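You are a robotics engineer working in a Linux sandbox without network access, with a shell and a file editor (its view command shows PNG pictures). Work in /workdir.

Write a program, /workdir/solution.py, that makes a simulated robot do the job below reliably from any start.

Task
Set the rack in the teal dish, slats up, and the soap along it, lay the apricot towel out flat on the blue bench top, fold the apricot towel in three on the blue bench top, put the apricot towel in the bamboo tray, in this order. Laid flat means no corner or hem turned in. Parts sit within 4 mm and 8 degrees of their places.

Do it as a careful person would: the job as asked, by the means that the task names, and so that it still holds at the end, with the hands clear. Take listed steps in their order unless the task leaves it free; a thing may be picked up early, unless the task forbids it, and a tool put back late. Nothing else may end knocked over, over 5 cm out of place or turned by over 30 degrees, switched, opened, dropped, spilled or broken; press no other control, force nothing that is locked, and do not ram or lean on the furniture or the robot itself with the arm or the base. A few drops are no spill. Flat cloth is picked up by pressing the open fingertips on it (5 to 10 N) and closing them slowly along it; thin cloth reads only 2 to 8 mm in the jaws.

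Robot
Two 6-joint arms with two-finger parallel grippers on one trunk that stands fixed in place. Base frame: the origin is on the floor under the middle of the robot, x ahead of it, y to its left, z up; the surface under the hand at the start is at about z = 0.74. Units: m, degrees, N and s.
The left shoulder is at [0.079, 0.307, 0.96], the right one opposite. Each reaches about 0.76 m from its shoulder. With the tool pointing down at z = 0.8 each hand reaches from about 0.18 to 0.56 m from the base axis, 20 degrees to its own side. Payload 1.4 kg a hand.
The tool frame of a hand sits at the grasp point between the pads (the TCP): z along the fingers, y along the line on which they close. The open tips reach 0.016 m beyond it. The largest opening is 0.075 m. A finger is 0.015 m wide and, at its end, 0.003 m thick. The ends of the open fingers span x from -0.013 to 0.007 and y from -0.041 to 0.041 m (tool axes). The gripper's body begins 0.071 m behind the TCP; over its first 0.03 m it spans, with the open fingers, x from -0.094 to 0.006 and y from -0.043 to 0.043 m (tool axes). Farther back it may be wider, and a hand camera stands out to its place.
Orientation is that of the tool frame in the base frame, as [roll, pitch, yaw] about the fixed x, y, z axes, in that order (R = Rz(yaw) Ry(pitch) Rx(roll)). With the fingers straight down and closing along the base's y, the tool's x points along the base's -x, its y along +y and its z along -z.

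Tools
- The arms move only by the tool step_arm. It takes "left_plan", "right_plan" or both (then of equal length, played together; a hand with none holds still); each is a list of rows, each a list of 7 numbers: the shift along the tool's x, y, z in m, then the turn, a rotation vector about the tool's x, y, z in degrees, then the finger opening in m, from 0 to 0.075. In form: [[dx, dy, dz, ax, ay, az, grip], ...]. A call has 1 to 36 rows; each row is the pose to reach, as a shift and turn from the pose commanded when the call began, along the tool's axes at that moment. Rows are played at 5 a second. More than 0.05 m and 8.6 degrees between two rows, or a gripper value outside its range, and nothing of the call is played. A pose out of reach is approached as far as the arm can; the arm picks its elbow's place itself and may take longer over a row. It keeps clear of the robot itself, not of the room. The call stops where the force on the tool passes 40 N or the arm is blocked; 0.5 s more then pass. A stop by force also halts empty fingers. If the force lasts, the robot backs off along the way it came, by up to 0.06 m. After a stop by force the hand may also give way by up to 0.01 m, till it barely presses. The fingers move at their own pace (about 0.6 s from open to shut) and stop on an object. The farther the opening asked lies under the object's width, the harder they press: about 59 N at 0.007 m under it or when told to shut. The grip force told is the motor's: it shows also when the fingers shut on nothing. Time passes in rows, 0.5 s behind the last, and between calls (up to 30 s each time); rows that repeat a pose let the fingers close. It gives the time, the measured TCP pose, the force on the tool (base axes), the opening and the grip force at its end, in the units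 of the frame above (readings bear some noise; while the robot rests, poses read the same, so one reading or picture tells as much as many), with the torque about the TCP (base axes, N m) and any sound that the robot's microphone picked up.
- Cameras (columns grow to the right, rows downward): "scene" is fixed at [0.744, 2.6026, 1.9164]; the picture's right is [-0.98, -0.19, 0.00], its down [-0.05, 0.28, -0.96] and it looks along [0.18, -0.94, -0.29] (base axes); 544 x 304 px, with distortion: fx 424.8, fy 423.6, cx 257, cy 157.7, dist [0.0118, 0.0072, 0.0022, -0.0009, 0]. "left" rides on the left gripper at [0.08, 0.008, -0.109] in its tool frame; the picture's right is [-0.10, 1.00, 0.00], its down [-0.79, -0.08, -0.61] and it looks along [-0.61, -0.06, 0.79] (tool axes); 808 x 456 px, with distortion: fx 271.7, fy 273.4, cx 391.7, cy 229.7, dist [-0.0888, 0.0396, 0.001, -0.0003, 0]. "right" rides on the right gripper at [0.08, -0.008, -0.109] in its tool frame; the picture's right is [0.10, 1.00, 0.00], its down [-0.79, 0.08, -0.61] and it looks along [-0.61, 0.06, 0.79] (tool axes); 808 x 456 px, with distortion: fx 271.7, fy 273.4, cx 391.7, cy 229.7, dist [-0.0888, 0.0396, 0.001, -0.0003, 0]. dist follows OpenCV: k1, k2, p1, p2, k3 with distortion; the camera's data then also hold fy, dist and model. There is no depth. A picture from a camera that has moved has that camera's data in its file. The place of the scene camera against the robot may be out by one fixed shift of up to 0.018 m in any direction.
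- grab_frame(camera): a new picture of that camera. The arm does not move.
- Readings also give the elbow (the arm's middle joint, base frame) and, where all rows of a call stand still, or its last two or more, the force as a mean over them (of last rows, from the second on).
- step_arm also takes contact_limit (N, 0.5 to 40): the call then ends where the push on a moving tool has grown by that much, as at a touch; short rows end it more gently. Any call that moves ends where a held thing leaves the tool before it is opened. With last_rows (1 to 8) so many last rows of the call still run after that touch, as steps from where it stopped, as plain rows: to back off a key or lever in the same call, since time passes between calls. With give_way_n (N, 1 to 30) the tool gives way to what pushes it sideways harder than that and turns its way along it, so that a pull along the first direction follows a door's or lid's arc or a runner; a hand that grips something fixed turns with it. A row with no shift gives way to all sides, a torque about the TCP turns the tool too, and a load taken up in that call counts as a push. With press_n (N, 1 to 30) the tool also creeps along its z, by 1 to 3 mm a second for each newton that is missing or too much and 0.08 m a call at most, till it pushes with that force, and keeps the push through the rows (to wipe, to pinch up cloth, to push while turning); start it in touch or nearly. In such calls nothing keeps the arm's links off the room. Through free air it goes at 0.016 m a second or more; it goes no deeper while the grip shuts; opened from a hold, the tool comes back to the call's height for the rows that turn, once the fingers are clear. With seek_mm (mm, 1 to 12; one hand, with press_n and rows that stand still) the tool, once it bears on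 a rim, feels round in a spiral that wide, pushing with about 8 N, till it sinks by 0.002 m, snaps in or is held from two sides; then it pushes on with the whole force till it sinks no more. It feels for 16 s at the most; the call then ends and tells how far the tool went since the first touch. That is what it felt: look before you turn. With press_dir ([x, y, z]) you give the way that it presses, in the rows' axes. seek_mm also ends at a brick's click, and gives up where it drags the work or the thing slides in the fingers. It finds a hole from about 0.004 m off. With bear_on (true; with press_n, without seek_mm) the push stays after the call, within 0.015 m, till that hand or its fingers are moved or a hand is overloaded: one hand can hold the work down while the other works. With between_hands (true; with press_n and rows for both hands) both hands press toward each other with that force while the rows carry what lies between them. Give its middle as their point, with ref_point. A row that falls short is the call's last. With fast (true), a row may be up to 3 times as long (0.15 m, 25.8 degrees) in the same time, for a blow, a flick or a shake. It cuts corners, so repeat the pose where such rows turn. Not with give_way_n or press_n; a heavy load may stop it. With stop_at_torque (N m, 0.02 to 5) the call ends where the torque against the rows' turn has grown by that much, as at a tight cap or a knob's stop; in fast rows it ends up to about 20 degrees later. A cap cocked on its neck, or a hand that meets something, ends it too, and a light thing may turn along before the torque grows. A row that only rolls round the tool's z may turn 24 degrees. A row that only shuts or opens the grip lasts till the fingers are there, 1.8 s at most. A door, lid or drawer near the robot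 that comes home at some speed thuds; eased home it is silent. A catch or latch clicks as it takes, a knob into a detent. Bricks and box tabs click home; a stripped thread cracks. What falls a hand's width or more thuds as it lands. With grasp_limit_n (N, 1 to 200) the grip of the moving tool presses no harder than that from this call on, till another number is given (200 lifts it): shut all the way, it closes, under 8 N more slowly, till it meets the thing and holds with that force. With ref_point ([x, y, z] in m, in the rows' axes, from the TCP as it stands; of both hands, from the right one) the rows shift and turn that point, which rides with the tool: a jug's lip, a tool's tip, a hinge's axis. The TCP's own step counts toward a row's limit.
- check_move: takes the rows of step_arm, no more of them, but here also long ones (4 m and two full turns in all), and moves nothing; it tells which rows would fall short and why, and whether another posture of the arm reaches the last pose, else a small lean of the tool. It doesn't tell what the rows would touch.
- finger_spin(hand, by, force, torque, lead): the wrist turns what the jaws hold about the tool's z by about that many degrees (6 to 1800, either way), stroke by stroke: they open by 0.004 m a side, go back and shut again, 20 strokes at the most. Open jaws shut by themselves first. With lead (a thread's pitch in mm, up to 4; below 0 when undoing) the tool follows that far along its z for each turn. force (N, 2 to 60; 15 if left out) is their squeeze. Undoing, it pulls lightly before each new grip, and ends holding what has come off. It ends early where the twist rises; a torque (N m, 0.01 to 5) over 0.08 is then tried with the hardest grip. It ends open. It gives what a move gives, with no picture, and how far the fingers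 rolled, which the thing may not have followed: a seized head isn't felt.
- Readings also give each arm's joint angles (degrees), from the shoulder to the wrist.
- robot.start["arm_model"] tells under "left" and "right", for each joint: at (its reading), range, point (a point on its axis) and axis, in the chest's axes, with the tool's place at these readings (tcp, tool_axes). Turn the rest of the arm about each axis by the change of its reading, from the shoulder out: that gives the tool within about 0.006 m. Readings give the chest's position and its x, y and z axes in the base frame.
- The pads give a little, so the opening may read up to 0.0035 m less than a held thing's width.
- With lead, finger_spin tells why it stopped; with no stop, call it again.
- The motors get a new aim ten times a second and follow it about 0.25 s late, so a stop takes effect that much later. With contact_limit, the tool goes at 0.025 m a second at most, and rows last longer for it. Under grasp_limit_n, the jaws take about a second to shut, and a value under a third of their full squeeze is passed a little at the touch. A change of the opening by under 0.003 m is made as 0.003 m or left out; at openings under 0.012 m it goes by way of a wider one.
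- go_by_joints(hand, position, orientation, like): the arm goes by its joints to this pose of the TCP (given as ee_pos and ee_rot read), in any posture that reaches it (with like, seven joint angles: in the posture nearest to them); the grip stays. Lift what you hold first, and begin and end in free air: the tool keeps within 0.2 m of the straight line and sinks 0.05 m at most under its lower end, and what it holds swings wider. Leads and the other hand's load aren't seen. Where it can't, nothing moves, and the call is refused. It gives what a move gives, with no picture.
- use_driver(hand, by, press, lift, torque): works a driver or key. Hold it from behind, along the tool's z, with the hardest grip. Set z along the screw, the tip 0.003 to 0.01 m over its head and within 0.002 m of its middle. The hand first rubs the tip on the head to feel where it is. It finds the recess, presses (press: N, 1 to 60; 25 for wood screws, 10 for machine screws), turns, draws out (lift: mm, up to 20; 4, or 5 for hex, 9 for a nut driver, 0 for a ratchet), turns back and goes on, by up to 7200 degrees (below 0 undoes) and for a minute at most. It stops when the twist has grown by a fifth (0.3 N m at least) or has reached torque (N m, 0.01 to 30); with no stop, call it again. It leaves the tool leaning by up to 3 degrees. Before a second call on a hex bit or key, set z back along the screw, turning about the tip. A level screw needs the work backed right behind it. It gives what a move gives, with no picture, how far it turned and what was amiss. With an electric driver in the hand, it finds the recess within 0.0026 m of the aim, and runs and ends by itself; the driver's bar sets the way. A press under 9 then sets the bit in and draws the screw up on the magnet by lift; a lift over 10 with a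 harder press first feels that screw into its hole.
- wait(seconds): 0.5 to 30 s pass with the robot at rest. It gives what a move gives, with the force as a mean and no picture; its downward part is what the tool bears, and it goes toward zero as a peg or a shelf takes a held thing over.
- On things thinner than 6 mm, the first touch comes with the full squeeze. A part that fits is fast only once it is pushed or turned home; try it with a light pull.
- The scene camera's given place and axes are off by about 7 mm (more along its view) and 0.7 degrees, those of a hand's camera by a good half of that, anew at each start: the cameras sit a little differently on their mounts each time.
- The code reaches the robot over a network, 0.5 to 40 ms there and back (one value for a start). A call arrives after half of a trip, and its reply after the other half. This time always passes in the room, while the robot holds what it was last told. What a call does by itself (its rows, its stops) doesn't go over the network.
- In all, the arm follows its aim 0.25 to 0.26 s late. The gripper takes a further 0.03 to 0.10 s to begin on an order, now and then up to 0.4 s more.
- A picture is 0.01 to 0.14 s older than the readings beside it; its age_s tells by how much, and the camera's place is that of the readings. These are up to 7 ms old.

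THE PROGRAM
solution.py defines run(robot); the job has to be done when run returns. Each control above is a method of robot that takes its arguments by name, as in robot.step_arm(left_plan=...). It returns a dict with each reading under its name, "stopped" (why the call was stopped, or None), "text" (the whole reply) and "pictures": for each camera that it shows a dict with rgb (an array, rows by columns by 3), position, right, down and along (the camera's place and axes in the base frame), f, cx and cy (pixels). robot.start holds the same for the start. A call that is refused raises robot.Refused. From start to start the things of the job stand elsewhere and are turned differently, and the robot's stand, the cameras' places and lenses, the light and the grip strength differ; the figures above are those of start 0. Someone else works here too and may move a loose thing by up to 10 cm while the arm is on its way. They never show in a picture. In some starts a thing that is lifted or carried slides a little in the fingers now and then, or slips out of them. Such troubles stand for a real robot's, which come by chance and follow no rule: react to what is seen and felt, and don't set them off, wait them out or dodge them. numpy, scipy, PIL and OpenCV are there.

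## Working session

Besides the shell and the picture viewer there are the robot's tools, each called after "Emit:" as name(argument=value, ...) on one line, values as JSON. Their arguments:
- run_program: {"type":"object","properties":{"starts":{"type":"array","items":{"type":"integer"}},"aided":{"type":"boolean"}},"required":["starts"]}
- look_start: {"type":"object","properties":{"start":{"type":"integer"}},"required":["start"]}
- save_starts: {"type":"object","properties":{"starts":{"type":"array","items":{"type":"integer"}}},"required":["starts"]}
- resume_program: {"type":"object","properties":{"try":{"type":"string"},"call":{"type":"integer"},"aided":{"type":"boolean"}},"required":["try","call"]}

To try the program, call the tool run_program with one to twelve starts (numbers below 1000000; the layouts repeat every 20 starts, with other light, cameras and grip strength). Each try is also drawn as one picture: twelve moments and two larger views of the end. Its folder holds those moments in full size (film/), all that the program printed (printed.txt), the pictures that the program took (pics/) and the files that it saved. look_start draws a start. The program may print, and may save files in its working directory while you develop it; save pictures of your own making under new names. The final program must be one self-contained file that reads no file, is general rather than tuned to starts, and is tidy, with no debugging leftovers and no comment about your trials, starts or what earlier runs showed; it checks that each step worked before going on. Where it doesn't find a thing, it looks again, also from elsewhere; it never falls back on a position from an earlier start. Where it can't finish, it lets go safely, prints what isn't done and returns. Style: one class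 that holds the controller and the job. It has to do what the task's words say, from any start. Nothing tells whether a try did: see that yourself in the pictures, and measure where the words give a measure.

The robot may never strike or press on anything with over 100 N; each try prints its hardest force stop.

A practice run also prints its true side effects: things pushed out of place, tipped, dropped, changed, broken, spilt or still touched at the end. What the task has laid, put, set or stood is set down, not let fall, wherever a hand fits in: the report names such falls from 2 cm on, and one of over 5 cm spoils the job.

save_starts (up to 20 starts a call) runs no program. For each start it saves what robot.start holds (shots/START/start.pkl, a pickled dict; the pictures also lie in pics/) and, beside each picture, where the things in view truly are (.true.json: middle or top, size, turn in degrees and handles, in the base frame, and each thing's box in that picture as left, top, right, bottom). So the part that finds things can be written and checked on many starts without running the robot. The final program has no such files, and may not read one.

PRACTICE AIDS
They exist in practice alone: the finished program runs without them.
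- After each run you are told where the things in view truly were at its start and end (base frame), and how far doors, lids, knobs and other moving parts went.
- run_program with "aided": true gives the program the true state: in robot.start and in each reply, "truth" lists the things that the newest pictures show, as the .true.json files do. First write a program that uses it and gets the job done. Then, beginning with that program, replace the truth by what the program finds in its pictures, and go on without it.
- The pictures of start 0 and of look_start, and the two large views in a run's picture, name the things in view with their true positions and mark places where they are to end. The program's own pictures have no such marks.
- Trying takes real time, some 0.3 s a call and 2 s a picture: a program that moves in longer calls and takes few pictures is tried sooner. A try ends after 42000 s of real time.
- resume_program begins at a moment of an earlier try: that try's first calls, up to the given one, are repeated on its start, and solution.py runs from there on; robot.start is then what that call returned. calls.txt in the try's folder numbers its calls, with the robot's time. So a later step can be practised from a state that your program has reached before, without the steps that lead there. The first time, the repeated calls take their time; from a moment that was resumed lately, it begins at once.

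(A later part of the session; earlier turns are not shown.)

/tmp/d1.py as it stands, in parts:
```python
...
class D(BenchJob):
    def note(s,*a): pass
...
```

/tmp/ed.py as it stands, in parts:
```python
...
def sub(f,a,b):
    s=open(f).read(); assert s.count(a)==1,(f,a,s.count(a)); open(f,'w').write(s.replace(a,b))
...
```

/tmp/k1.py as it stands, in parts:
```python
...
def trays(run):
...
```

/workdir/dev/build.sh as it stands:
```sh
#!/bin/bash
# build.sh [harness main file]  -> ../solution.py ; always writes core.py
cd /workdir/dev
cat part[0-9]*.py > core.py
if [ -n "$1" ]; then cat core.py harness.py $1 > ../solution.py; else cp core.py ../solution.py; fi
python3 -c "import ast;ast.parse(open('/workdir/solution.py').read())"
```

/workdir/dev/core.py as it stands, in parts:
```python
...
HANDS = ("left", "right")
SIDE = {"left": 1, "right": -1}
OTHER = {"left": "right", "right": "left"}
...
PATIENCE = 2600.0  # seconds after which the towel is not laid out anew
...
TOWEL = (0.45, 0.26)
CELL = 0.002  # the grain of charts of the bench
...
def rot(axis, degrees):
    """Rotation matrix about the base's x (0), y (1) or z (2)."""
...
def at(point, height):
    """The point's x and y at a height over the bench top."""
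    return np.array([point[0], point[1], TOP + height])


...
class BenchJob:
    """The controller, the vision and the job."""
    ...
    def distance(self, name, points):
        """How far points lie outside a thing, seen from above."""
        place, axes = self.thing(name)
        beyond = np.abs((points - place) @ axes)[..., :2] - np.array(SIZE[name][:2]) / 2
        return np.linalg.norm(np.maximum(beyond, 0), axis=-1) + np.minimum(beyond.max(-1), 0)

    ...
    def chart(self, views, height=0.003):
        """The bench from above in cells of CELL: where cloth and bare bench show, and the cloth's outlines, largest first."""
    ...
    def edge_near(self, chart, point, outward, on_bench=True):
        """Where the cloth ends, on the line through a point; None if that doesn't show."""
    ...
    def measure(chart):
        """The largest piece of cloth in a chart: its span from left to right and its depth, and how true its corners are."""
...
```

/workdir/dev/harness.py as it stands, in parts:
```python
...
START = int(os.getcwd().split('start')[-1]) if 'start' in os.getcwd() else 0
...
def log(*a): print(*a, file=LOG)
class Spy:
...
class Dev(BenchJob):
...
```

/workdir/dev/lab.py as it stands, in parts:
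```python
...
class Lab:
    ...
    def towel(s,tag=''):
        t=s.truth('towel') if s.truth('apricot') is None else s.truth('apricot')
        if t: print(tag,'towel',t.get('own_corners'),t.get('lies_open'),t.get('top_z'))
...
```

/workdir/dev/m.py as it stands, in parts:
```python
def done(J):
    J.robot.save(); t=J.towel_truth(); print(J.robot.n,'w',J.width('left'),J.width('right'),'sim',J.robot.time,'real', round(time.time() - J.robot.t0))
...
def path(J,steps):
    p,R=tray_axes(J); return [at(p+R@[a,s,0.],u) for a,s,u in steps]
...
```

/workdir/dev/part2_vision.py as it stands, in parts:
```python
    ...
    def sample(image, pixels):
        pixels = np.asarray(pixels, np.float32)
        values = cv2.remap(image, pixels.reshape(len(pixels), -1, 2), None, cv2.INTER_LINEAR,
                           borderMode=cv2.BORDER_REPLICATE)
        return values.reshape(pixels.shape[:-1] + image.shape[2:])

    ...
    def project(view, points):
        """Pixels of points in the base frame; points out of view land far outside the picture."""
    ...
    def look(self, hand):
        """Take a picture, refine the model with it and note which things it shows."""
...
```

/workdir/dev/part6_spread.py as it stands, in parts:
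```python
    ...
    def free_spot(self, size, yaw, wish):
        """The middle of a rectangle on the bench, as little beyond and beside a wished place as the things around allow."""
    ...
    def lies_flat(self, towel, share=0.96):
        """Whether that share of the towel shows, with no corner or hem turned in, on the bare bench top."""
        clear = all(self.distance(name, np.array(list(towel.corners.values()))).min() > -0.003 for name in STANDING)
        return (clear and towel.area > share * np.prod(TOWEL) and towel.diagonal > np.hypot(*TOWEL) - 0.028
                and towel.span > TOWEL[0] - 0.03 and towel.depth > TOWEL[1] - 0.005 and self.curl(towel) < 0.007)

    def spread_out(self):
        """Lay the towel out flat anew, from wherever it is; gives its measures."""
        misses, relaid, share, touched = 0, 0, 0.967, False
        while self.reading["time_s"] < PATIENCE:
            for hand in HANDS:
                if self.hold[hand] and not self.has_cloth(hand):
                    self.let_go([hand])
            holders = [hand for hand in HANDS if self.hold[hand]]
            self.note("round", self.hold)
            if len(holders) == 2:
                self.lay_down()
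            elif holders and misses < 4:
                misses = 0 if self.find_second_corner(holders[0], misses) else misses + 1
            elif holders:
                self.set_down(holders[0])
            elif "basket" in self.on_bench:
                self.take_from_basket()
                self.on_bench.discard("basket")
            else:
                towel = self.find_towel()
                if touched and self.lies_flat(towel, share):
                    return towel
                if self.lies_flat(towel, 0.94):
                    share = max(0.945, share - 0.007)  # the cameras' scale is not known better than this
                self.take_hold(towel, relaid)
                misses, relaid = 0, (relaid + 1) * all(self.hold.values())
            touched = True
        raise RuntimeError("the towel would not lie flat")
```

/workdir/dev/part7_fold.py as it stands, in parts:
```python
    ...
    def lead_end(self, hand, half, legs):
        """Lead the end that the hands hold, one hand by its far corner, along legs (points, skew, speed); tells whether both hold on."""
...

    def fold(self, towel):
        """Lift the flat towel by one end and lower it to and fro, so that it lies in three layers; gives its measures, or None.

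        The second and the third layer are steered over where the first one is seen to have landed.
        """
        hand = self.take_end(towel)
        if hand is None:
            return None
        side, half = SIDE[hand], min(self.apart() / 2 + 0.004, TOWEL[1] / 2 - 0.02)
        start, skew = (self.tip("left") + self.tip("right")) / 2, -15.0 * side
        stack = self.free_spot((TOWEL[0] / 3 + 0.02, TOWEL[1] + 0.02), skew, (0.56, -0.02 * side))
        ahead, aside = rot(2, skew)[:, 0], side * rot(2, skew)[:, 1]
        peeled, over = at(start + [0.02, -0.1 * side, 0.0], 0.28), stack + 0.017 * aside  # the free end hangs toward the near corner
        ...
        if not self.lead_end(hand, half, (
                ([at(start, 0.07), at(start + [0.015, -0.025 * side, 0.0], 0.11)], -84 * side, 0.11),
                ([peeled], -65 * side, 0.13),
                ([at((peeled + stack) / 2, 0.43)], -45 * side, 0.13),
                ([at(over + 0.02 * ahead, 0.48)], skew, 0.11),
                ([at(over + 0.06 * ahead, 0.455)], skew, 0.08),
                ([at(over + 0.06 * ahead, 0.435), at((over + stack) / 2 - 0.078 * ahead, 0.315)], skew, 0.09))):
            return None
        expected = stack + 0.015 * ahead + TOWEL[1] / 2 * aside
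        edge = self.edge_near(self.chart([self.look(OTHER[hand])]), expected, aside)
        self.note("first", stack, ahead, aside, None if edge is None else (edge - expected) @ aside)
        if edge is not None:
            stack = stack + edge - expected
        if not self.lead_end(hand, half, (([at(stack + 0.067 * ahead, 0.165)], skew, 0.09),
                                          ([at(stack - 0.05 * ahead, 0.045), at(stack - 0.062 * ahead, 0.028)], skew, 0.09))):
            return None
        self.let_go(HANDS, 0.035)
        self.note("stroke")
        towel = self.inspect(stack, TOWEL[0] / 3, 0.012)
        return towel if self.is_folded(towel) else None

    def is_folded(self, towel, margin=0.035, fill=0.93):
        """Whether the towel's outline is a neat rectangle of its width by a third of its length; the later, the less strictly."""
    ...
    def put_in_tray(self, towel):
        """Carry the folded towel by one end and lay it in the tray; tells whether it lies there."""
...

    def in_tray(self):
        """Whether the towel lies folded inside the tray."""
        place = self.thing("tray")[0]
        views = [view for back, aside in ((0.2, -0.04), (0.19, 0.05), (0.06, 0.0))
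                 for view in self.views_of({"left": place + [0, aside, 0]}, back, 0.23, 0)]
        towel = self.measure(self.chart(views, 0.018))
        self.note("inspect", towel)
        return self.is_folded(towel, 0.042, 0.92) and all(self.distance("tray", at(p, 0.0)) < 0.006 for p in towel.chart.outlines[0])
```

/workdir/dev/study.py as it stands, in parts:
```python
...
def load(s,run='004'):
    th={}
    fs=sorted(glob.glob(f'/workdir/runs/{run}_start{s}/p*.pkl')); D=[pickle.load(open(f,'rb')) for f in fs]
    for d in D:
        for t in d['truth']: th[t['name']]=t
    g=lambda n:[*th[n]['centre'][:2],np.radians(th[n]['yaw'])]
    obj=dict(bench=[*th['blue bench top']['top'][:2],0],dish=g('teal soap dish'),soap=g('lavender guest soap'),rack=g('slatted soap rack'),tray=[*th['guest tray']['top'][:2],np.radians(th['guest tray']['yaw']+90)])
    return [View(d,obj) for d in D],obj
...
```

View /tmp/z.png

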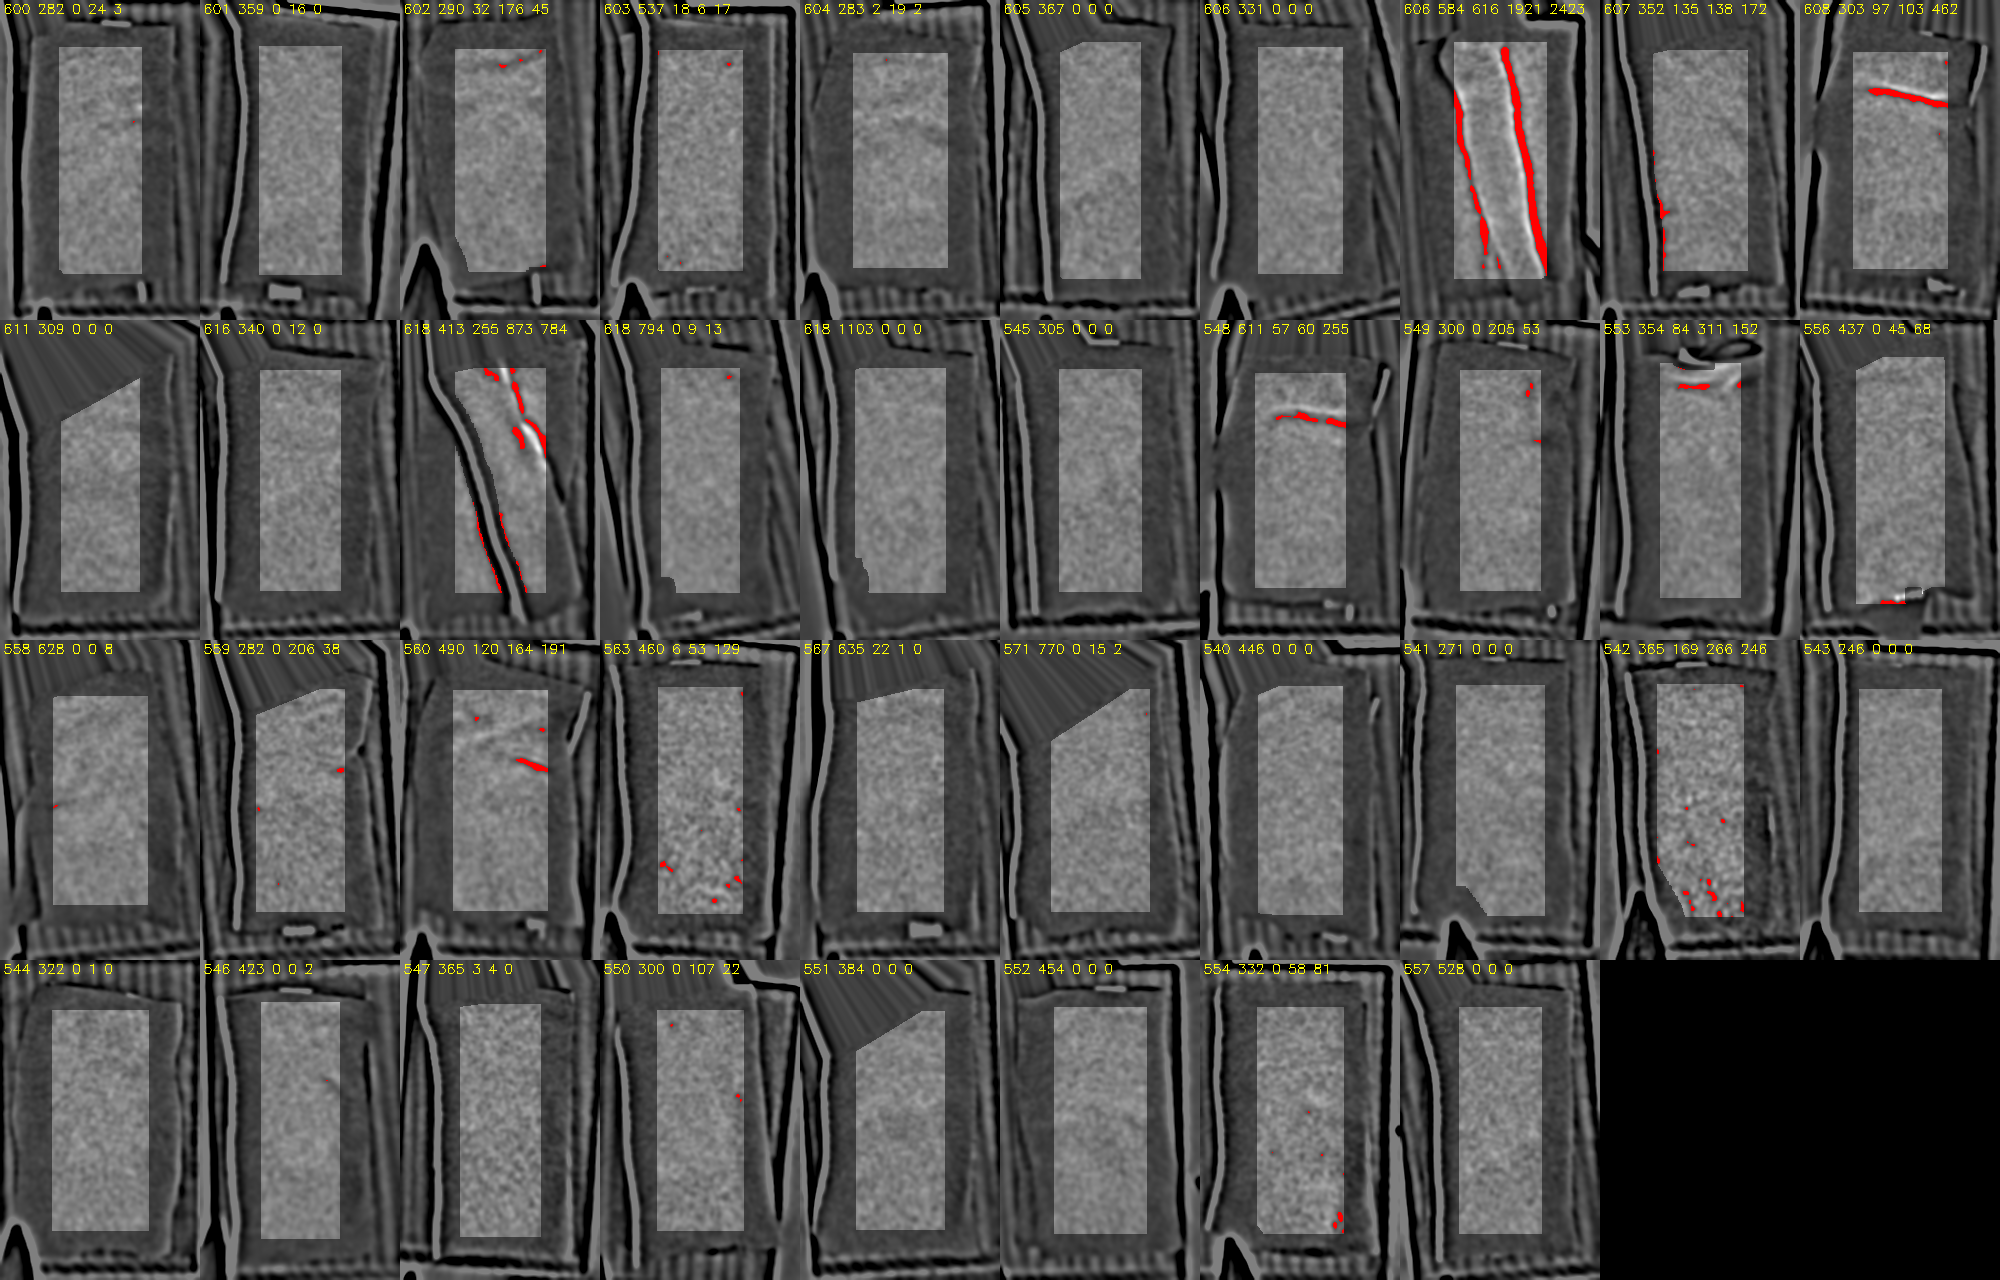

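```bash
cd /workdir/dev; export PYTHONPATH=$PYTHONPATH:.:/tmp; grep -n "yellower" part2_vision.py; cat > /tmp/k4.py <<'P'
from tl import *
def pleat(J,towel,height,inset=.045,thr=.05):
    long,short=(towel.ahead,towel.across) if towel.depth>towel.span else (towel.across,towel.ahead)
    a,b=np.meshgrid(np.arange(-.1,.1,CELL),np.arange(-.05,.051,CELL),indexing='ij')
    P=at(towel.middle,height)+a[...,None]*long+b[...,None]*short; inner=np.abs(b[0])<min(towel.depth,towel.span)/2-inset; out=[]
    for v in towel.chart.views:
        px=J.project(v,P.reshape(-1,3)).reshape(*a.shape,2); g=np.log(J.sample(v.relative[...,1],px))
        ok=((px>2)&(px<[805,453])).all(2)&(J.sample(v.mask['gripper'].astype(np.float32),px)<.5)
        line=np.abs(cv2.GaussianBlur(g,(0,0),3,sigmaY=2)-cv2.GaussianBlur(g,(0,0),.6,sigmaY=2))
        out.append(((line[:,inner].max(1)>thr)&ok.all(1)).mean())
    return np.round(out,2).tolist()
def go(a):
    run,n=a; Q=[load(run,n+k) for k in (0,2,4)]; J=Q[-1][0]; V=[q[1] for q in Q]; f=J.measure(J.chart(V,.018))
    return run,n,pleat(J,f,.018,.045,.03),pleat(J,f,.018,.045,.045),pleat(J,f,.018,.05,.03)
def go2(a):
    run,n=a[:2]; Q=[load(run,n+k) for k in (0,1,3,4)]; J=Q[-1][0]; V=[q[1] for q in Q]; f=J.measure(J.chart(V,.012))
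    return run,n,pleat(J,f,.014,.045,.03),pleat(J,f,.014,.045,.045),pleat(J,f,.014,.05,.03)
if __name__=='__main__':
    for o in Pool(2).imap(go,pickle.load(open('/tmp/trays.pkl','rb'))): print(*o)
    print()
    for o in Pool(2).imap(go2,pickle.load(open('/tmp/o2.pkl','rb'))): print(*o)
P
python3 /tmp/k4.py
```

```text
113:        view.mask["towel"] |= view.mask["wood or towel"] & (blue < -0.56)  # with its red overexposed, it is still yellower than wood
058_start600 282 [0.0, 0.0, 0.0] [0.0, 0.0, 0.0] [0.0, 0.0, 0.0]
058_start601 359 [0.0, 0.0, 0.0] [0.0, 0.0, 0.0] [0.0, 0.0, 0.0]
058_start602 290 [0.0, 0.0, 0.0] [0.0, 0.0, 0.0] [0.0, 0.0, 0.0]
058_start603 537 [0.0, 0.0, 0.0] [0.0, 0.0, 0.0] [0.0, 0.0, 0.0]
058_start604 283 [0.0, 0.0, 0.0] [0.0, 0.0, 0.0] [0.0, 0.0, 0.0]
058_start605 367 [0.0, 0.0, 0.0] [0.0, 0.0, 0.0] [0.0, 0.0, 0.0]
058_start606 331 [0.0, 0.0, 0.0] [0.0, 0.0, 0.0] [0.0, 0.0, 0.0]
058_start606 584 [0.07, 1.0, 1.0] [0.0, 1.0, 1.0] [0.07, 0.97, 0.97]
058_start607 352 [0.14, 0.16, 0.14] [0.0, 0.14, 0.0] [0.0, 0.0, 0.0]
058_start608 303 [0.0, 0.0, 0.0] [0.0, 0.0, 0.0] [0.0, 0.0, 0.0]
058_start611 309 [0.0, 0.0, 0.0] [0.0, 0.0, 0.0] [0.0, 0.0, 0.0]
058_start616 340 [0.0, 0.0, 0.0] [0.0, 0.0, 0.0] [0.0, 0.0, 0.0]
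058_start618 413 [0.25, 0.75, 1.0] [0.25, 0.68, 0.91] [0.25, 0.73, 0.96]
058_start618 794 [0.0, 0.0, 0.0] [0.0, 0.0, 0.0] [0.0, 0.0, 0.0]
058_start618 1103 [0.0, 0.0, 0.0] [0.0, 0.0, 0.0] [0.0, 0.0, 0.0]
052_start545 305 [0.0, 0.0, 0.0] [0.0, 0.0, 0.0] [0.0, 0.0, 0.0]
052_start548 611 [0.0, 0.0, 0.0] [0.0, 0.0, 0.0] [0.0, 0.0, 0.0]
052_start549 300 [0.0, 0.07, 0.0] [0.0, 0.0, 0.0] [0.0, 0.0, 0.0]
052_start553 354 [0.0, 0.0, 0.03] [0.0, 0.0, 0.0] [0.0, 0.0, 0.0]
052_start556 437 [0.0, 0.0, 0.0] [0.0, 0.0, 0.0] [0.0, 0.0, 0.0]
052_start558 628 [0.0, 0.0, 0.0] [0.0, 0.0, 0.0] [0.0, 0.0, 0.0]
052_start559 282 [0.0, 0.04, 0.0] [0.0, 0.0, 0.0] [0.0, 0.04, 0.0]
052_start560 490 [0.0, 0.02, 0.0] [0.0, 0.0, 0.0] [0.0, 0.02, 0.0]
052_start563 460 [0.0, 0.0, 0.0] [0.0, 0.0, 0.0] [0.0, 0.0, 0.0]
052_start567 635 [0.0, 0.0, 0.0] [0.0, 0.0, 0.0] [0.0, 0.0, 0.0]
052_start571 770 [0.0, 0.0, 0.0] [0.0, 0.0, 0.0] [0.0, 0.0, 0.0]
050_start540 446 [0.0, 0.0, 0.0] [0.0, 0.0, 0.0] [0.0, 0.0, 0.0]
050_start541 271 [0.0, 0.0, 0.0] [0.0, 0.0, 0.0] [0.0, 0.0, 0.0]
050_start542 365 [0.0, 0.02, 0.0] [0.0, 0.0, 0.0] [0.0, 0.02, 0.0]
050_start543 246 [0.0, 0.0, 0.0] [0.0, 0.0, 0.0] [0.0, 0.0, 0.0]
050_start544 322 [0.0, 0.0, 0.0] [0.0, 0.0, 0.0] [0.0, 0.0, 0.0]
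050_start546 423 [0.0, 0.0, 0.0] [0.0, 0.0, 0.0] [0.0, 0.0, 0.0]
050_start547 365 [0.0, 0.0, 0.0] [0.0, 0.0, 0.0] [0.0, 0.0, 0.0]
050_start550 300 [0.0, 0.0, 0.0] [0.0, 0.0, 0.0] [0.0, 0.0, 0.0]
050_start551 384 [0.0, 0.0, 0.0] [0.0, 0.0, 0.0] [0.0, 0.0, 0.0]
050_start552 454 [0.0, 0.0, 0.0] [0.0, 0.0, 0.0] [0.0, 0.0, 0.0]
050_start554 332 [0.0, 0.0, 0.0] [0.0, 0.0, 0.0] [0.0, 0.0, 0.0]
050_start557 528 [0.0, 0.0, 0.0] [0.0, 0.0, 0.0] [0.0, 0.0, 0.0]

058_start600 259 [0.0, 0.0, 0.0, 0.0] [0.0, 0.0, 0.0, 0.0] [0.0, 0.0, 0.0, 0.0]
058_start601 336 [0.04, 0.05, 0.0, 0.03] [0.0, 0.0, 0.0, 0.0] [0.0, 0.05, 0.0, 0.03]
058_start602 263 [0.0, 0.0, 0.0, 0.0] [0.0, 0.0, 0.0, 0.0] [0.0, 0.0, 0.0, 0.0]
058_start603 513 [0.0, 0.07, 0.0, 0.0] [0.0, 0.0, 0.0, 0.0] [0.0, 0.07, 0.0, 0.0]
058_start604 256 [0.0, 0.0, 0.0, 0.0] [0.0, 0.0, 0.0, 0.0] [0.0, 0.0, 0.0, 0.0]
058_start605 343 [0.0, 0.02, 0.0, 0.04] [0.0, 0.02, 0.0, 0.0] [0.0, 0.0, 0.0, 0.0]
058_start606 308 [0.0, 0.04, 0.0, 0.0] [0.0, 0.02, 0.0, 0.0] [0.0, 0.0, 0.0, 0.0]
058_start606 560 [0.23, 0.22, 0.0, 0.0] [0.16, 0.21, 0.0, 0.0] [0.21, 0.22, 0.0, 0.0]
058_start607 329 [0.0, 0.19, 0.0, 0.0] [0.0, 0.09, 0.0, 0.0] [0.0, 0.11, 0.0, 0.0]
058_start608 272 [0.0, 0.0, 0.0, 0.0] [0.0, 0.0, 0.0, 0.0] [0.0, 0.0, 0.0, 0.0]
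058_start611 286 [0.0, 0.0, 0.0, 0.0] [0.0, 0.0, 0.0, 0.0] [0.0, 0.0, 0.0, 0.0]
058_start616 317 [0.0, 0.08, 0.0, 0.0] [0.0, 0.07, 0.0, 0.0] [0.0, 0.07, 0.0, 0.0]
058_start618 389 [0.34, 0.41, 0.11, 0.45] [0.16, 0.35, 0.06, 0.45] [0.34, 0.41, 0.11, 0.45]
058_start618 771 [0.0, 0.15, 0.28, 0.0] [0.0, 0.0, 0.0, 0.0] [0.0, 0.15, 0.28, 0.0]
058_start618 1080 [0.1, 0.04, 0.09, 0.0] [0.1, 0.0, 0.02, 0.0] [0.1, 0.0, 0.09, 0.0]
052_start545 281 [0.0, 0.0, 0.0, 0.0] [0.0, 0.0, 0.0, 0.0] [0.0, 0.0, 0.0, 0.0]
052_start548 584 [0.0, 0.0, 0.0, 0.0] [0.0, 0.0, 0.0, 0.0] [0.0, 0.0, 0.0, 0.0]
052_start549 273 [0.0, 0.05, 0.0, 0.0] [0.0, 0.0, 0.0, 0.0] [0.0, 0.0, 0.0, 0.0]
052_start553 327 [0.0, 0.0, 0.0, 0.0] [0.0, 0.0, 0.0, 0.0] [0.0, 0.0, 0.0, 0.0]
052_start555 574 [0.0, 0.0, 0.0, 0.0] [0.0, 0.0, 0.0, 0.0] [0.0, 0.0, 0.0, 0.0]
052_start556 413 [0.06, 0.13, 0.0, 0.0] [0.0, 0.0, 0.0, 0.0] [0.06, 0.13, 0.0, 0.0]
052_start558 605 [0.0, 0.0, 0.0, 0.16] [0.0, 0.0, 0.0, 0.15] [0.0, 0.0, 0.0, 0.14]
052_start559 259 [0.0, 0.0, 0.0, 0.0] [0.0, 0.0, 0.0, 0.0] [0.0, 0.0, 0.0, 0.0]
052_start560 463 [0.0, 0.07, 0.0, 0.0] [0.0, 0.0, 0.0, 0.0] [0.0, 0.07, 0.0, 0.0]
052_start563 286 [0.25, 0.21, 0.02, 0.0] [0.05, 0.0, 0.02, 0.0] [0.06, 0.0, 0.0, 0.0]
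052_start563 436 [0.09, 0.0, 0.01, 0.43] [0.0, 0.0, 0.0, 0.36] [0.09, 0.0, 0.01, 0.43]
052_start567 611 [0.22, 0.19, 0.0, 0.22] [0.02, 0.1, 0.0, 0.22] [0.21, 0.16, 0.0, 0.22]
052_start571 746 [0.0, 0.07, 0.0, 0.0] [0.0, 0.0, 0.0, 0.0] [0.0, 0.07, 0.0, 0.0]
050_start540 252 [0.0, 0.09, 0.0, 0.01] [0.0, 0.0, 0.0, 0.0] [0.0, 0.09, 0.0, 0.01]
050_start540 419 [0.0, 0.03, 0.0, 0.0] [0.0, 0.0, 0.0, 0.0] [0.0, 0.03, 0.0, 0.0]
050_start541 248 [0.0, 0.0, 0.0, 0.0] [0.0, 0.0, 0.0, 0.0] [0.0, 0.0, 0.0, 0.0]
050_start542 342 [0.0, 0.24, 0.24, 0.0] [0.0, 0.17, 0.07, 0.0] [0.0, 0.2, 0.2, 0.0]
050_start543 222 [0.14, 0.24, 0.0, 0.0] [0.03, 0.04, 0.0, 0.0] [0.0, 0.16, 0.0, 0.0]
050_start544 295 [0.0, 0.06, 0.0, 0.0] [0.0, 0.03, 0.0, 0.0] [0.0, 0.06, 0.0, 0.0]
050_start546 396 [0.13, 0.3, 0.1, 0.0] [0.12, 0.21, 0.0, 0.0] [0.12, 0.12, 0.1, 0.0]
050_start547 342 [0.08, 0.31, 0.0, 0.08] [0.02, 0.18, 0.0, 0.06] [0.05, 0.28, 0.0, 0.08]
050_start550 276 [0.15, 0.09, 0.0, 0.0] [0.0, 0.03, 0.0, 0.0] [0.15, 0.0, 0.0, 0.0]
050_start551 360 [0.0, 0.0, 0.0, 0.0] [0.0, 0.0, 0.0, 0.0] [0.0, 0.0, 0.0, 0.0]
050_start552 430 [0.07, 0.24, 0.0, 0.0] [0.0, 0.08, 0.0, 0.0] [0.0, 0.12, 0.0, 0.0]
050_start554 308 [0.0, 0.0, 0.0, 0.0] [0.0, 0.0, 0.0, 0.0] [0.0, 0.0, 0.0, 0.0]
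050_start557 367 [0.82, 0.7, 0.0, 0.12] [0.28, 0.45, 0.0, 0.11] [0.68, 0.47, 0.0, 0.12]
050_start557 505 [0.0, 0.0, 0.0, 0.0] [0.0, 0.0, 0.0, 0.0] [0.0, 0.0, 0.0, 0.0]
```

```bash
cd /workdir/dev; export PYTHONPATH=$PYTHONPATH:.:/tmp; cat > /tmp/o3.py <<'P'
from tl import *
for a in pickle.load(open('/tmp/o2.pkl','rb')):
    if np.isnan(a[4]):
        J0,v0,_=load(a[0],a[2]); side=a[3]; skew=-15.*side
        stack=J0.free_spot((TOWEL[0]/3+.02,TOWEL[1]+.02),skew,(.56,-.02*side)); ahead,aside=rot(2,skew)[:,0],side*rot(2,skew)[:,1]
        expected=stack+.015*ahead+TOWEL[1]/2*aside; c0=J0.chart([v0])
        print(a[:3],[None if (e:=J0.edge_near(c0,expected+s*aside,aside)) is None else round((e-expected)@aside*1e3) for s in (0,-.03,-.05,-.08,.04)])
P
python3 /tmp/o3.py
python3 - <<'P'
from ed import *
f='part7_fold.py'
sub(f,'''        The second and the third layer are steered over where the first one is seen to have landed.
''','''        The second layer is steered over where the first one is seen to have landed, and the last hem on to the first fold.
''')
sub(f,'''        expected = stack + 0.015 * ahead + TOWEL[1] / 2 * aside
        edge = self.edge_near(self.chart([self.look(OTHER[hand])]), expected, aside)
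        self.note("first", stack, ahead, aside, None if edge is None else (edge - expected) @ aside)
        if edge is not None:
            stack = stack + edge - expected
        if not self.lead_end(hand, half, (([at(stack + 0.067 * ahead, 0.165)], skew, 0.09),
                                          ([at(stack - 0.05 * ahead, 0.045), at(stack - 0.062 * ahead, 0.028)], skew, 0.09))):
            return None
''','''        chart, expected = self.chart([self.look(OTHER[hand])]), stack + 0.015 * ahead + TOWEL[1] / 2 * aside
        edges = [self.edge_near(chart, expected + shift * aside, aside) for shift in (0.0, -0.04)]
        stack = stack + next((edge for edge in edges if edge is not None), expected) - expected
        self.note("first", stack, ahead, aside, (stack + 0.015 * ahead + TOWEL[1] / 2 * aside - expected) @ aside)
        if not self.lead_end(hand, half, (([at(stack + 0.067 * ahead, 0.165)], skew, 0.09),)):
            return None
        stack, skew = self.square_to_fold(stack, skew)
        steps = [at(stack - back * rot(2, skew)[:, 0], up) for back, up in ((0.05, 0.045), (0.062, 0.028))]
        if not self.lead_end(hand, half, ((steps, skew, 0.09),)):
            return None
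''')
sub(f,'''    def fold(self, towel):
''','''    def square_to_fold(self, stack, skew):
        """The middle and the skew of the growing stack, set right by where its first fold is seen to lie."""
        chart, (ahead, across, _) = self.chart([self.look(hand) for hand in HANDS], 0.012), rot(2, skew).T
        marks = [stack - 0.085 * ahead + 0.075 * SIDE[hand] * across for hand in HANDS]
        ends = [self.edge_near(chart, mark, -ahead) for mark in marks]
        self.note("second", [None if end is None else round((end - mark) @ ahead * 1e3) for end, mark in zip(ends, marks)])
        if any(end is None for end in ends):
            return stack, skew
        left, right = np.clip(np.subtract(ends, marks) @ ahead, -0.035, 0.015)
        return stack + (left + right) / 2 * ahead, skew + np.clip(np.degrees((right - left) / 0.15), -10, 10)

    def fold(self, towel):
''')
sub(f,'''        return self.is_folded(towel, 0.042, 0.92) and all(self.distance("tray", at(p, 0.0)) < 0.006 for p in towel.chart.outlines[0])
''','''        return (self.is_folded(towel, 0.042, 0.92) and all(self.distance("tray", at(p, 0.0)) < 0.006 for p in towel.chart.outlines[0])
                and not (self.pleated(views[-1], towel) and self.reading["time_s"] < 0.6 * PATIENCE))
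''')
sub(f,'''    def in_tray(self):
''','''    def pleated(self, view, towel):
        """Whether a pleat or a hem runs along the middle of the stack in the tray, as a thin dark or light line."""
        half = towel.span / 2 - 0.045
        along, aside = np.meshgrid(np.arange(-0.1, 0.1, CELL), np.arange(-0.05, 0.051, CELL), indexing="ij")
        points = at(towel.middle, 0.018) + along[..., None] * towel.ahead + aside[..., None] * towel.across
        pixels = self.project(view, points.reshape(-1, 3)).reshape(*along.shape, 2)
        shade = np.log(self.sample(view.relative[..., 1], pixels))
        line = np.abs(cv2.GaussianBlur(shade, (0, 0), 3, sigmaY=2) - cv2.GaussianBlur(shade, (0, 0), 0.6, sigmaY=2)) > 0.04
        hidden = self.sample(view.mask["gripper"].astype(np.float32), pixels).any(1)
        return ((line & (np.abs(aside) < half)).any(1) & ~hidden).mean() > 0.5

    def in_tray(self):
''')
sub('part6_spread.py','''                if self.lies_flat(towel, 0.94):
                    share = max(0.945, share - 0.007)''','''                if self.lies_flat(towel, 0.925):
                    share = max(0.93, share - 0.007)''')
P
cat > m_fold.py <<'P'
CASES={605:('058_start605',303,310),606:('058_start606',525,531),618:('058_start618',354,360),607:('058_start607',292,298),563:('052_start563',0,0)}
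class FakeCam:
    def grab_frame(s,camera): return {'pictures':{camera:s.pic}}
def reload(run,n):
    import glob
    d=pickle.load(open(glob.glob(f'/workdir/runs/{run}/p{n:03d}_*.pkl')[0],'rb'))
    J=BenchJob.__new__(BenchJob); J.__dict__.update(d['job']); J.robot=FakeCam(); J.robot.pic=d['pic']; return J,J.look(d['cam'])
def run(robot):
    name,n,last=CASES[START]
    L=[reload(name,n+k) for k in (0,1,3,4)]; towel=L[-1][0].measure(L[-1][0].chart([l[1] for l in L]))
    J=Dev.__new__(Dev); J.__dict__.update(reload(name,last)[0].__dict__); J.robot=spy=Spy(robot,last); spy.job=J
    J.reading.update(spy.wait(seconds=.5)); J.steps_done=3; spy.grab_frame(camera='scene')
    def watch():
        spy.grab_frame(camera='scene'); T=spy.truth; log('     soap',T['lavender guest soap']['centre'],T['lavender guest soap']['yaw'],'dish',T['teal soap dish']['centre'],T['teal soap dish']['yaw'],'towel',T['apricot towel']['own_corners'])
    if START in WATCH:
        step=J.step
        def st(**k):
            r=step(**k)
            if spy.n<last+WATCH[START]: watch()
            return r
        J.step=st
    try:
        t=J.fold(towel); log('  ## FOLD',bool(t)); watch()
        if t and TRAY: log('  ## TRAY',J.put_in_tray(t)); watch()
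    except Exception: print(traceback.format_exc()[-900:])
    done(J)
WATCH={605:52,607:52}; TRAY=False
P
./build.sh m_fold.py; cat > /tmp/k5.py <<'P'
from tl import *
def go(a):
    run,n=a; Q=[load(run,n+k) for k in (0,2,4)]; J=Q[-1][0]; V=[q[1] for q in Q]; f=J.measure(J.chart(V,.018)); return run,n,J.pleated(V[-1],f)
print([o[:2] for o in Pool(2).imap(go,pickle.load(open('/tmp/trays.pkl','rb'))) if o[2]])
P
python3 /tmp/k5.py; sed -n '308,311p' ../runs/058_start605/calls.txt
```

```text
('052_start563', 286, 280) [None, None, None, None, None]
('050_start540', 252, 246) [None, -57, -57, -57, None]
('050_start547', 342, 336) [None, None, None, None, None]
('050_start557', 367, 361) [None, -63, -63, -63, None]
[('058_start606', 584), ('058_start618', 413)]
308 516.2 s step_arm
309 519.2 s step_arm
310 519.2 s grab_frame
311 521.0 s step_arm
```

Emit:
resume_program(try="058_start605", call=310, aided=true)

```text
start 605: the program crashed; ended at 521 s after 2 calls; force stops 0; side effects: none; picture: runs/060_start605/film.png
truly, at the start (base frame, m): teal soap dish middle [0.446, 0.018, 0.748], turned -78.0 degrees; slatted soap rack middle [0.386, -0.11, 0.751], turned -95.0 degrees; lavender guest soap middle [0.418, 0.133, 0.752], turned -7.0 degrees; apricot towel middle [0.573, -0.253, 0.76], its own corners [[0.508, -0.139, 0.769], [0.462, -0.313, 0.747], [0.629, -0.368, 0.782], [0.685, -0.187, 0.747]], 31% lying open; blue bench top top [0.678, 0.17, 0.74], turned -90.0 degrees; guest tray top [0.529, 0.512, 0.745], turned -97.0 degrees; bamboo tray middle [0.529, 0.512, 0.75], turned -97.0 degrees; towel basket middle [0.575, -0.254, 0.757], turned -105.0 degrees
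truly, at the end (base frame, m): teal soap dish middle [0.445, 0.018, 0.748], turned -77.0 degrees; slatted soap rack middle [0.443, 0.02, 0.755], turned -79.0 degrees; lavender guest soap middle [0.444, 0.018, 0.778], turned -77.0 degrees; apricot towel middle [0.656, 0.126, 0.743], its own corners [[0.522, -0.083, 0.765], [0.775, -0.103, 0.745], [0.774, 0.346, 0.743], [0.519, 0.337, 0.751]], 97% lying open; blue bench top top [0.678, 0.17, 0.74], turned -90.0 degrees; guest tray top [0.529, 0.512, 0.745], turned -97.0 degrees; towel basket middle [0.575, -0.254, 0.757], turned -105.0 degrees
~~~^^^^^^^^^^^^^^^^^^^^^^^^^^^^^^^^^^^^^^^^^^^^^
  File "solution.py", line 251, in follow
    return self.play_rows({hand: rows[hand] + rows[hand][-1:] * hold for hand in ways}, **options)
           ~~~~~~~~~~~~~~^^^^^^^^^^^^^^^^^^^^^^^^^^^^^^^^^^^^^^^^^^^^^^^^^^^^^^^^^^^^^^^^^^^^^^^^^
  File "solution.py", line 288, in play_rows
    stopped = self.step(**plans, **options)
  File "solution.py", line 2122, in st
    r=step(**k)
  File "solution.py", line 214, in step
    reply = self.robot.step_arm(**arguments)
  File "solution.py", line 2039, in g
    s.save(); r = f(**k); s.n += 1; s.time = r.get('time_s', s.time)
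    ~~~~~~^^
  File "solution.py", line 2050, in save
    os.makedirs('st', exist_ok=True); pickle.dump(d, open(f'st/{s.n}.pkl', 'wb'))
                                      ~~~~~~~~~~~^^^^^^^^^^^^^^^^^^^^^^^^^^^^^^^^
AttributeError: Can't get local object 'run.<locals>.st'

Traceback (most recent call last):
  File "solution.py", line 2130, in run
    done(J)
    ^^^^
NameError: name 'done' is not defined. Did you mean: 'None'?
```

```bash
cd /workdir; ls; ls dev | head -100; ls runs | tail -20; cat dev/m_fold.py; cat dev/clean.sh dev/build.sh
```

```text
__pycache__
dev
pics
runs
shots
solution.py
start0
__pycache__
build.sh
clean.sh
clean42.py
clean45.py
clean50.py
clean58.py
common.py
core.py
cs.py
dry.py
ed.py
ev.sh
full.py
g_common.py
guard.npy
guard.py
harness.py
kin.py
lab.py
last.sh
lay.py
lay_common.py
lay_main.py
lg.sh
m.py
m_astray.py
m_drop.py
m_fold.py
m_fric.py
m_g1.py
m_parts.py
m_parts2.py
m_wedge.py
old
old21
old28
old30
old35
old36
old40
old42
old44
old45
old50
old58
old_air_cloth.txt
overlay.py
part0_head.py
part1_motion.py
part2_vision.py
part3_parts.py
part4_cloth.py
part5_clothsight.py
part6_spread.py
part7_fold.py
part8_job.py
part9_tail.py
relook.py
replay0.py
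replay1.py
rp.py
sh.py
shapefit.py
sheet.py
study.py
study2.py
study3.py
tl.py
057_start508
057_start511
057_start517
057_start547
057_start558
057_start567
057_start571
058_start600
058_start601
058_start602
058_start603
058_start604
058_start605
058_start606
058_start607
058_start608
058_start611
058_start616
058_start618
060_start605
CASES={605:('058_start605',303,310),606:('058_start606',525,531),618:('058_start618',354,360),607:('058_start607',292,298),563:('052_start563',0,0)}
class FakeCam:
    def grab_frame(s,camera): return {'pictures':{camera:s.pic}}
def reload(run,n):
    import glob
    d=pickle.load(open(glob.glob(f'/workdir/runs/{run}/p{n:03d}_*.pkl')[0],'rb'))
    J=BenchJob.__new__(BenchJob); J.__dict__.update(d['job']); J.robot=FakeCam(); J.robot.pic=d['pic']; return J,J.look(d['cam'])
def run(robot):
    name,n,last=CASES[START]
    L=[reload(name,n+k) for k in (0,1,3,4)]; towel=L[-1][0].measure(L[-1][0].chart([l[1] for l in L]))
    J=Dev.__new__(Dev); J.__dict__.update(reload(name,last)[0].__dict__); J.robot=spy=Spy(robot,last); spy.job=J
    J.reading.update(spy.wait(seconds=.5)); J.steps_done=3; spy.grab_frame(camera='scene')
    def watch():
        spy.grab_frame(camera='scene'); T=spy.truth; log('     soap',T['lavender guest soap']['centre'],T['lavender guest soap']['yaw'],'dish',T['teal soap dish']['centre'],T['teal soap dish']['yaw'],'towel',T['apricot towel']['own_corners'])
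    if START in WATCH:
        step=J.step
        def st(**k):
            r=step(**k)
            if spy.n<last+WATCH[START]: watch()
            return r
        J.step=st
    try:
        t=J.fold(towel); log('  ## FOLD',bool(t)); watch()
        if t and TRAY: log('  ## TRAY',J.put_in_tray(t)); watch()
    except Exception: print(traceback.format_exc()[-900:])
    done(J)
WATCH={605:52,607:52}; TRAY=False
#!/bin/bash
cd /workdir/dev; ./build.sh; grep -v '^ *self\.note(' core.py > ../solution.py
python3 - <<'P'
import ast,re
s=open('/workdir/solution.py').read(); t=ast.parse(s)
assert 'note(' not in s
names=[n.name for n in ast.walk(t) if isinstance(n,ast.FunctionDef)]
for n in names:
    if len(re.findall(r'\b'+n+r'\b',s))<2: print('unused def',n)
for n in t.body:
    if isinstance(n,ast.Assign):
        for x in ast.walk(n.targets[0]):
            if isinstance(x,ast.Name) and len(re.findall(r'\b'+x.id+r'\b',s))<2: print('unused const',x.id)
for f in ast.walk(t):
    if isinstance(f,ast.FunctionDef):
        st={x.id for x in ast.walk(f) if isinstance(x,ast.Name) and isinstance(x.ctx,ast.Store)}|{a.arg for a in f.args.args}
        ld={x.id for x in ast.walk(f) if isinstance(x,ast.Name) and isinstance(x.ctx,ast.Load)}
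        if st-ld-{'_','self'}: print('unused var',f.name,st-ld-{'_','self'})
for a in set(re.findall(r'(?:view|self)\.(\w+)',s)):
    if len(re.findall(r'\b'+a+r'\b',s))<2: print('lone attr',a)
print(len(s.splitlines()),'lines; longest',max(map(len,s.splitlines())))
P
#!/bin/bash
# build.sh [harness main file]  -> ../solution.py ; always writes core.py
cd /workdir/dev
cat part[0-9]*.py > core.py
if [ -n "$1" ]; then cat core.py harness.py $1 > ../solution.py; else cp core.py ../solution.py; fi
python3 -c "import ast;ast.parse(open('/workdir/solution.py').read())"
```

```bash
cd /workdir/runs; nproc; for d in 058_* 057_* 056_* 055_* 060_*; do [ -d $d ] || continue; python3 - "$d" <<'P'
import sys,os,glob,time
d=sys.argv[1]
fs=glob.glob(d+'/pics/*.png')+glob.glob(d+'/*')
ts=sorted(os.path.getmtime(f) for f in fs)
ps=sorted(os.path.getmtime(f) for f in glob.glob(d+'/pics/*.png'))
try:
    c=open(d+'/calls.txt').read().strip().splitlines()
except: c=['']
f=lambda t:time.strftime('%H:%M',time.gmtime(t))
print(d,f(ts[0]),f(ts[-1]),(f(ps[0]),f(ps[-1]),len(ps)) if ps else None,len(c),c[-1][:60], 'dir ctime',f(os.path.getctime(d)))
P
done; ls -la --time-style=full-iso /workdir/dev/clean58.py /workdir/dev/m_fold.py
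```

```text
2
058_start600 00:00 18:48 ('00:00', '00:00', 84) 290 290 457.8 s step_arm dir ctime 18:48
058_start601 00:00 18:48 ('00:00', '00:00', 102) 367 367 632.6 s step_arm dir ctime 18:48
058_start602 00:00 18:48 ('00:00', '00:00', 81) 298 298 465.2 s step_arm dir ctime 18:48
058_start603 00:00 18:48 ('00:00', '00:00', 158) 545 545 1013.6 s step_arm dir ctime 18:48
058_start604 00:00 18:48 ('00:00', '00:00', 84) 291 291 475.6 s step_arm dir ctime 18:48
058_start605 00:00 18:48 ('00:00', '00:00', 117) 414 414 667.4 s step_arm dir ctime 18:48
058_start606 00:00 18:48 ('00:00', '00:00', 170) 592 592 1068.2 s step_arm dir ctime 18:48
058_start607 00:00 18:48 ('00:00', '00:00', 105) 360 360 595.5 s step_arm dir ctime 18:48
058_start608 00:00 18:49 ('00:00', '00:00', 87) 311 311 529.2 s step_arm dir ctime 18:49
058_start611 00:00 18:49 ('00:00', '00:00', 89) 317 317 488.9 s step_arm dir ctime 18:49
058_start616 00:00 18:49 ('00:00', '00:00', 94) 348 348 543.2 s step_arm dir ctime 18:49
058_start618 00:00 18:47 ('00:00', '00:00', 409) 1412 1412 2649.0 s step_arm dir ctime 18:47
057_start215 00:00 14:28 ('00:00', '00:00', 35) 143 143 118.2 s step_arm dir ctime 14:28
057_start303 00:00 14:27 ('00:00', '00:00', 29) 109 109 101.3 s step_arm dir ctime 14:27
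057_start319 00:00 14:28 ('00:00', '00:00', 33) 123 123 116.0 s step_arm dir ctime 14:28
057_start505 00:00 14:27 ('00:00', '00:00', 29) 104 104 93.9 s step_arm dir ctime 14:27
057_start507 00:00 14:27 ('00:00', '00:00', 29) 111 111 104.5 s step_arm dir ctime 14:27
057_start508 00:00 14:28 ('00:00', '00:00', 34) 135 135 128.5 s step_arm dir ctime 14:28
057_start511 00:00 14:27 ('00:00', '00:00', 25) 77 77 69.2 s step_arm dir ctime 14:27
057_start517 00:00 14:27 ('00:00', '00:00', 24) 77 77 70.5 s step_arm dir ctime 14:27
057_start547 00:00 14:28 ('00:00', '00:00', 33) 120 120 108.1 s step_arm dir ctime 14:28
057_start558 00:00 14:26 ('00:00', '00:00', 25) 81 81 70.3 s step_arm dir ctime 14:26
057_start567 00:00 14:27 ('00:00', '00:00', 30) 106 106 99.5 s step_arm dir ctime 14:27
057_start571 00:00 14:28 ('00:00', '00:00', 28) 96 96 87.5 s step_arm dir ctime 14:28
056_start567 00:00 14:23 ('00:00', '00:00', 7) 55 55 53.2 s grab_frame dir ctime 14:23
055_start567 00:00 14:21 ('00:00', '00:00', 4) 56 56 61.2 s grab_frame dir ctime 14:21
060_start605 00:00 19:43 ('00:00', '00:00', 2) 312 312 520.8 s grab_frame dir ctime 19:43
-rw-r--r-- 1 agent agent 114562 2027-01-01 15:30:28.747067532 +0000 /workdir/dev/clean58.py
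-rw-r--r-- 1 agent agent   1502 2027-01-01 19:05:05.798251584 +0000 /workdir/dev/m_fold.py
```

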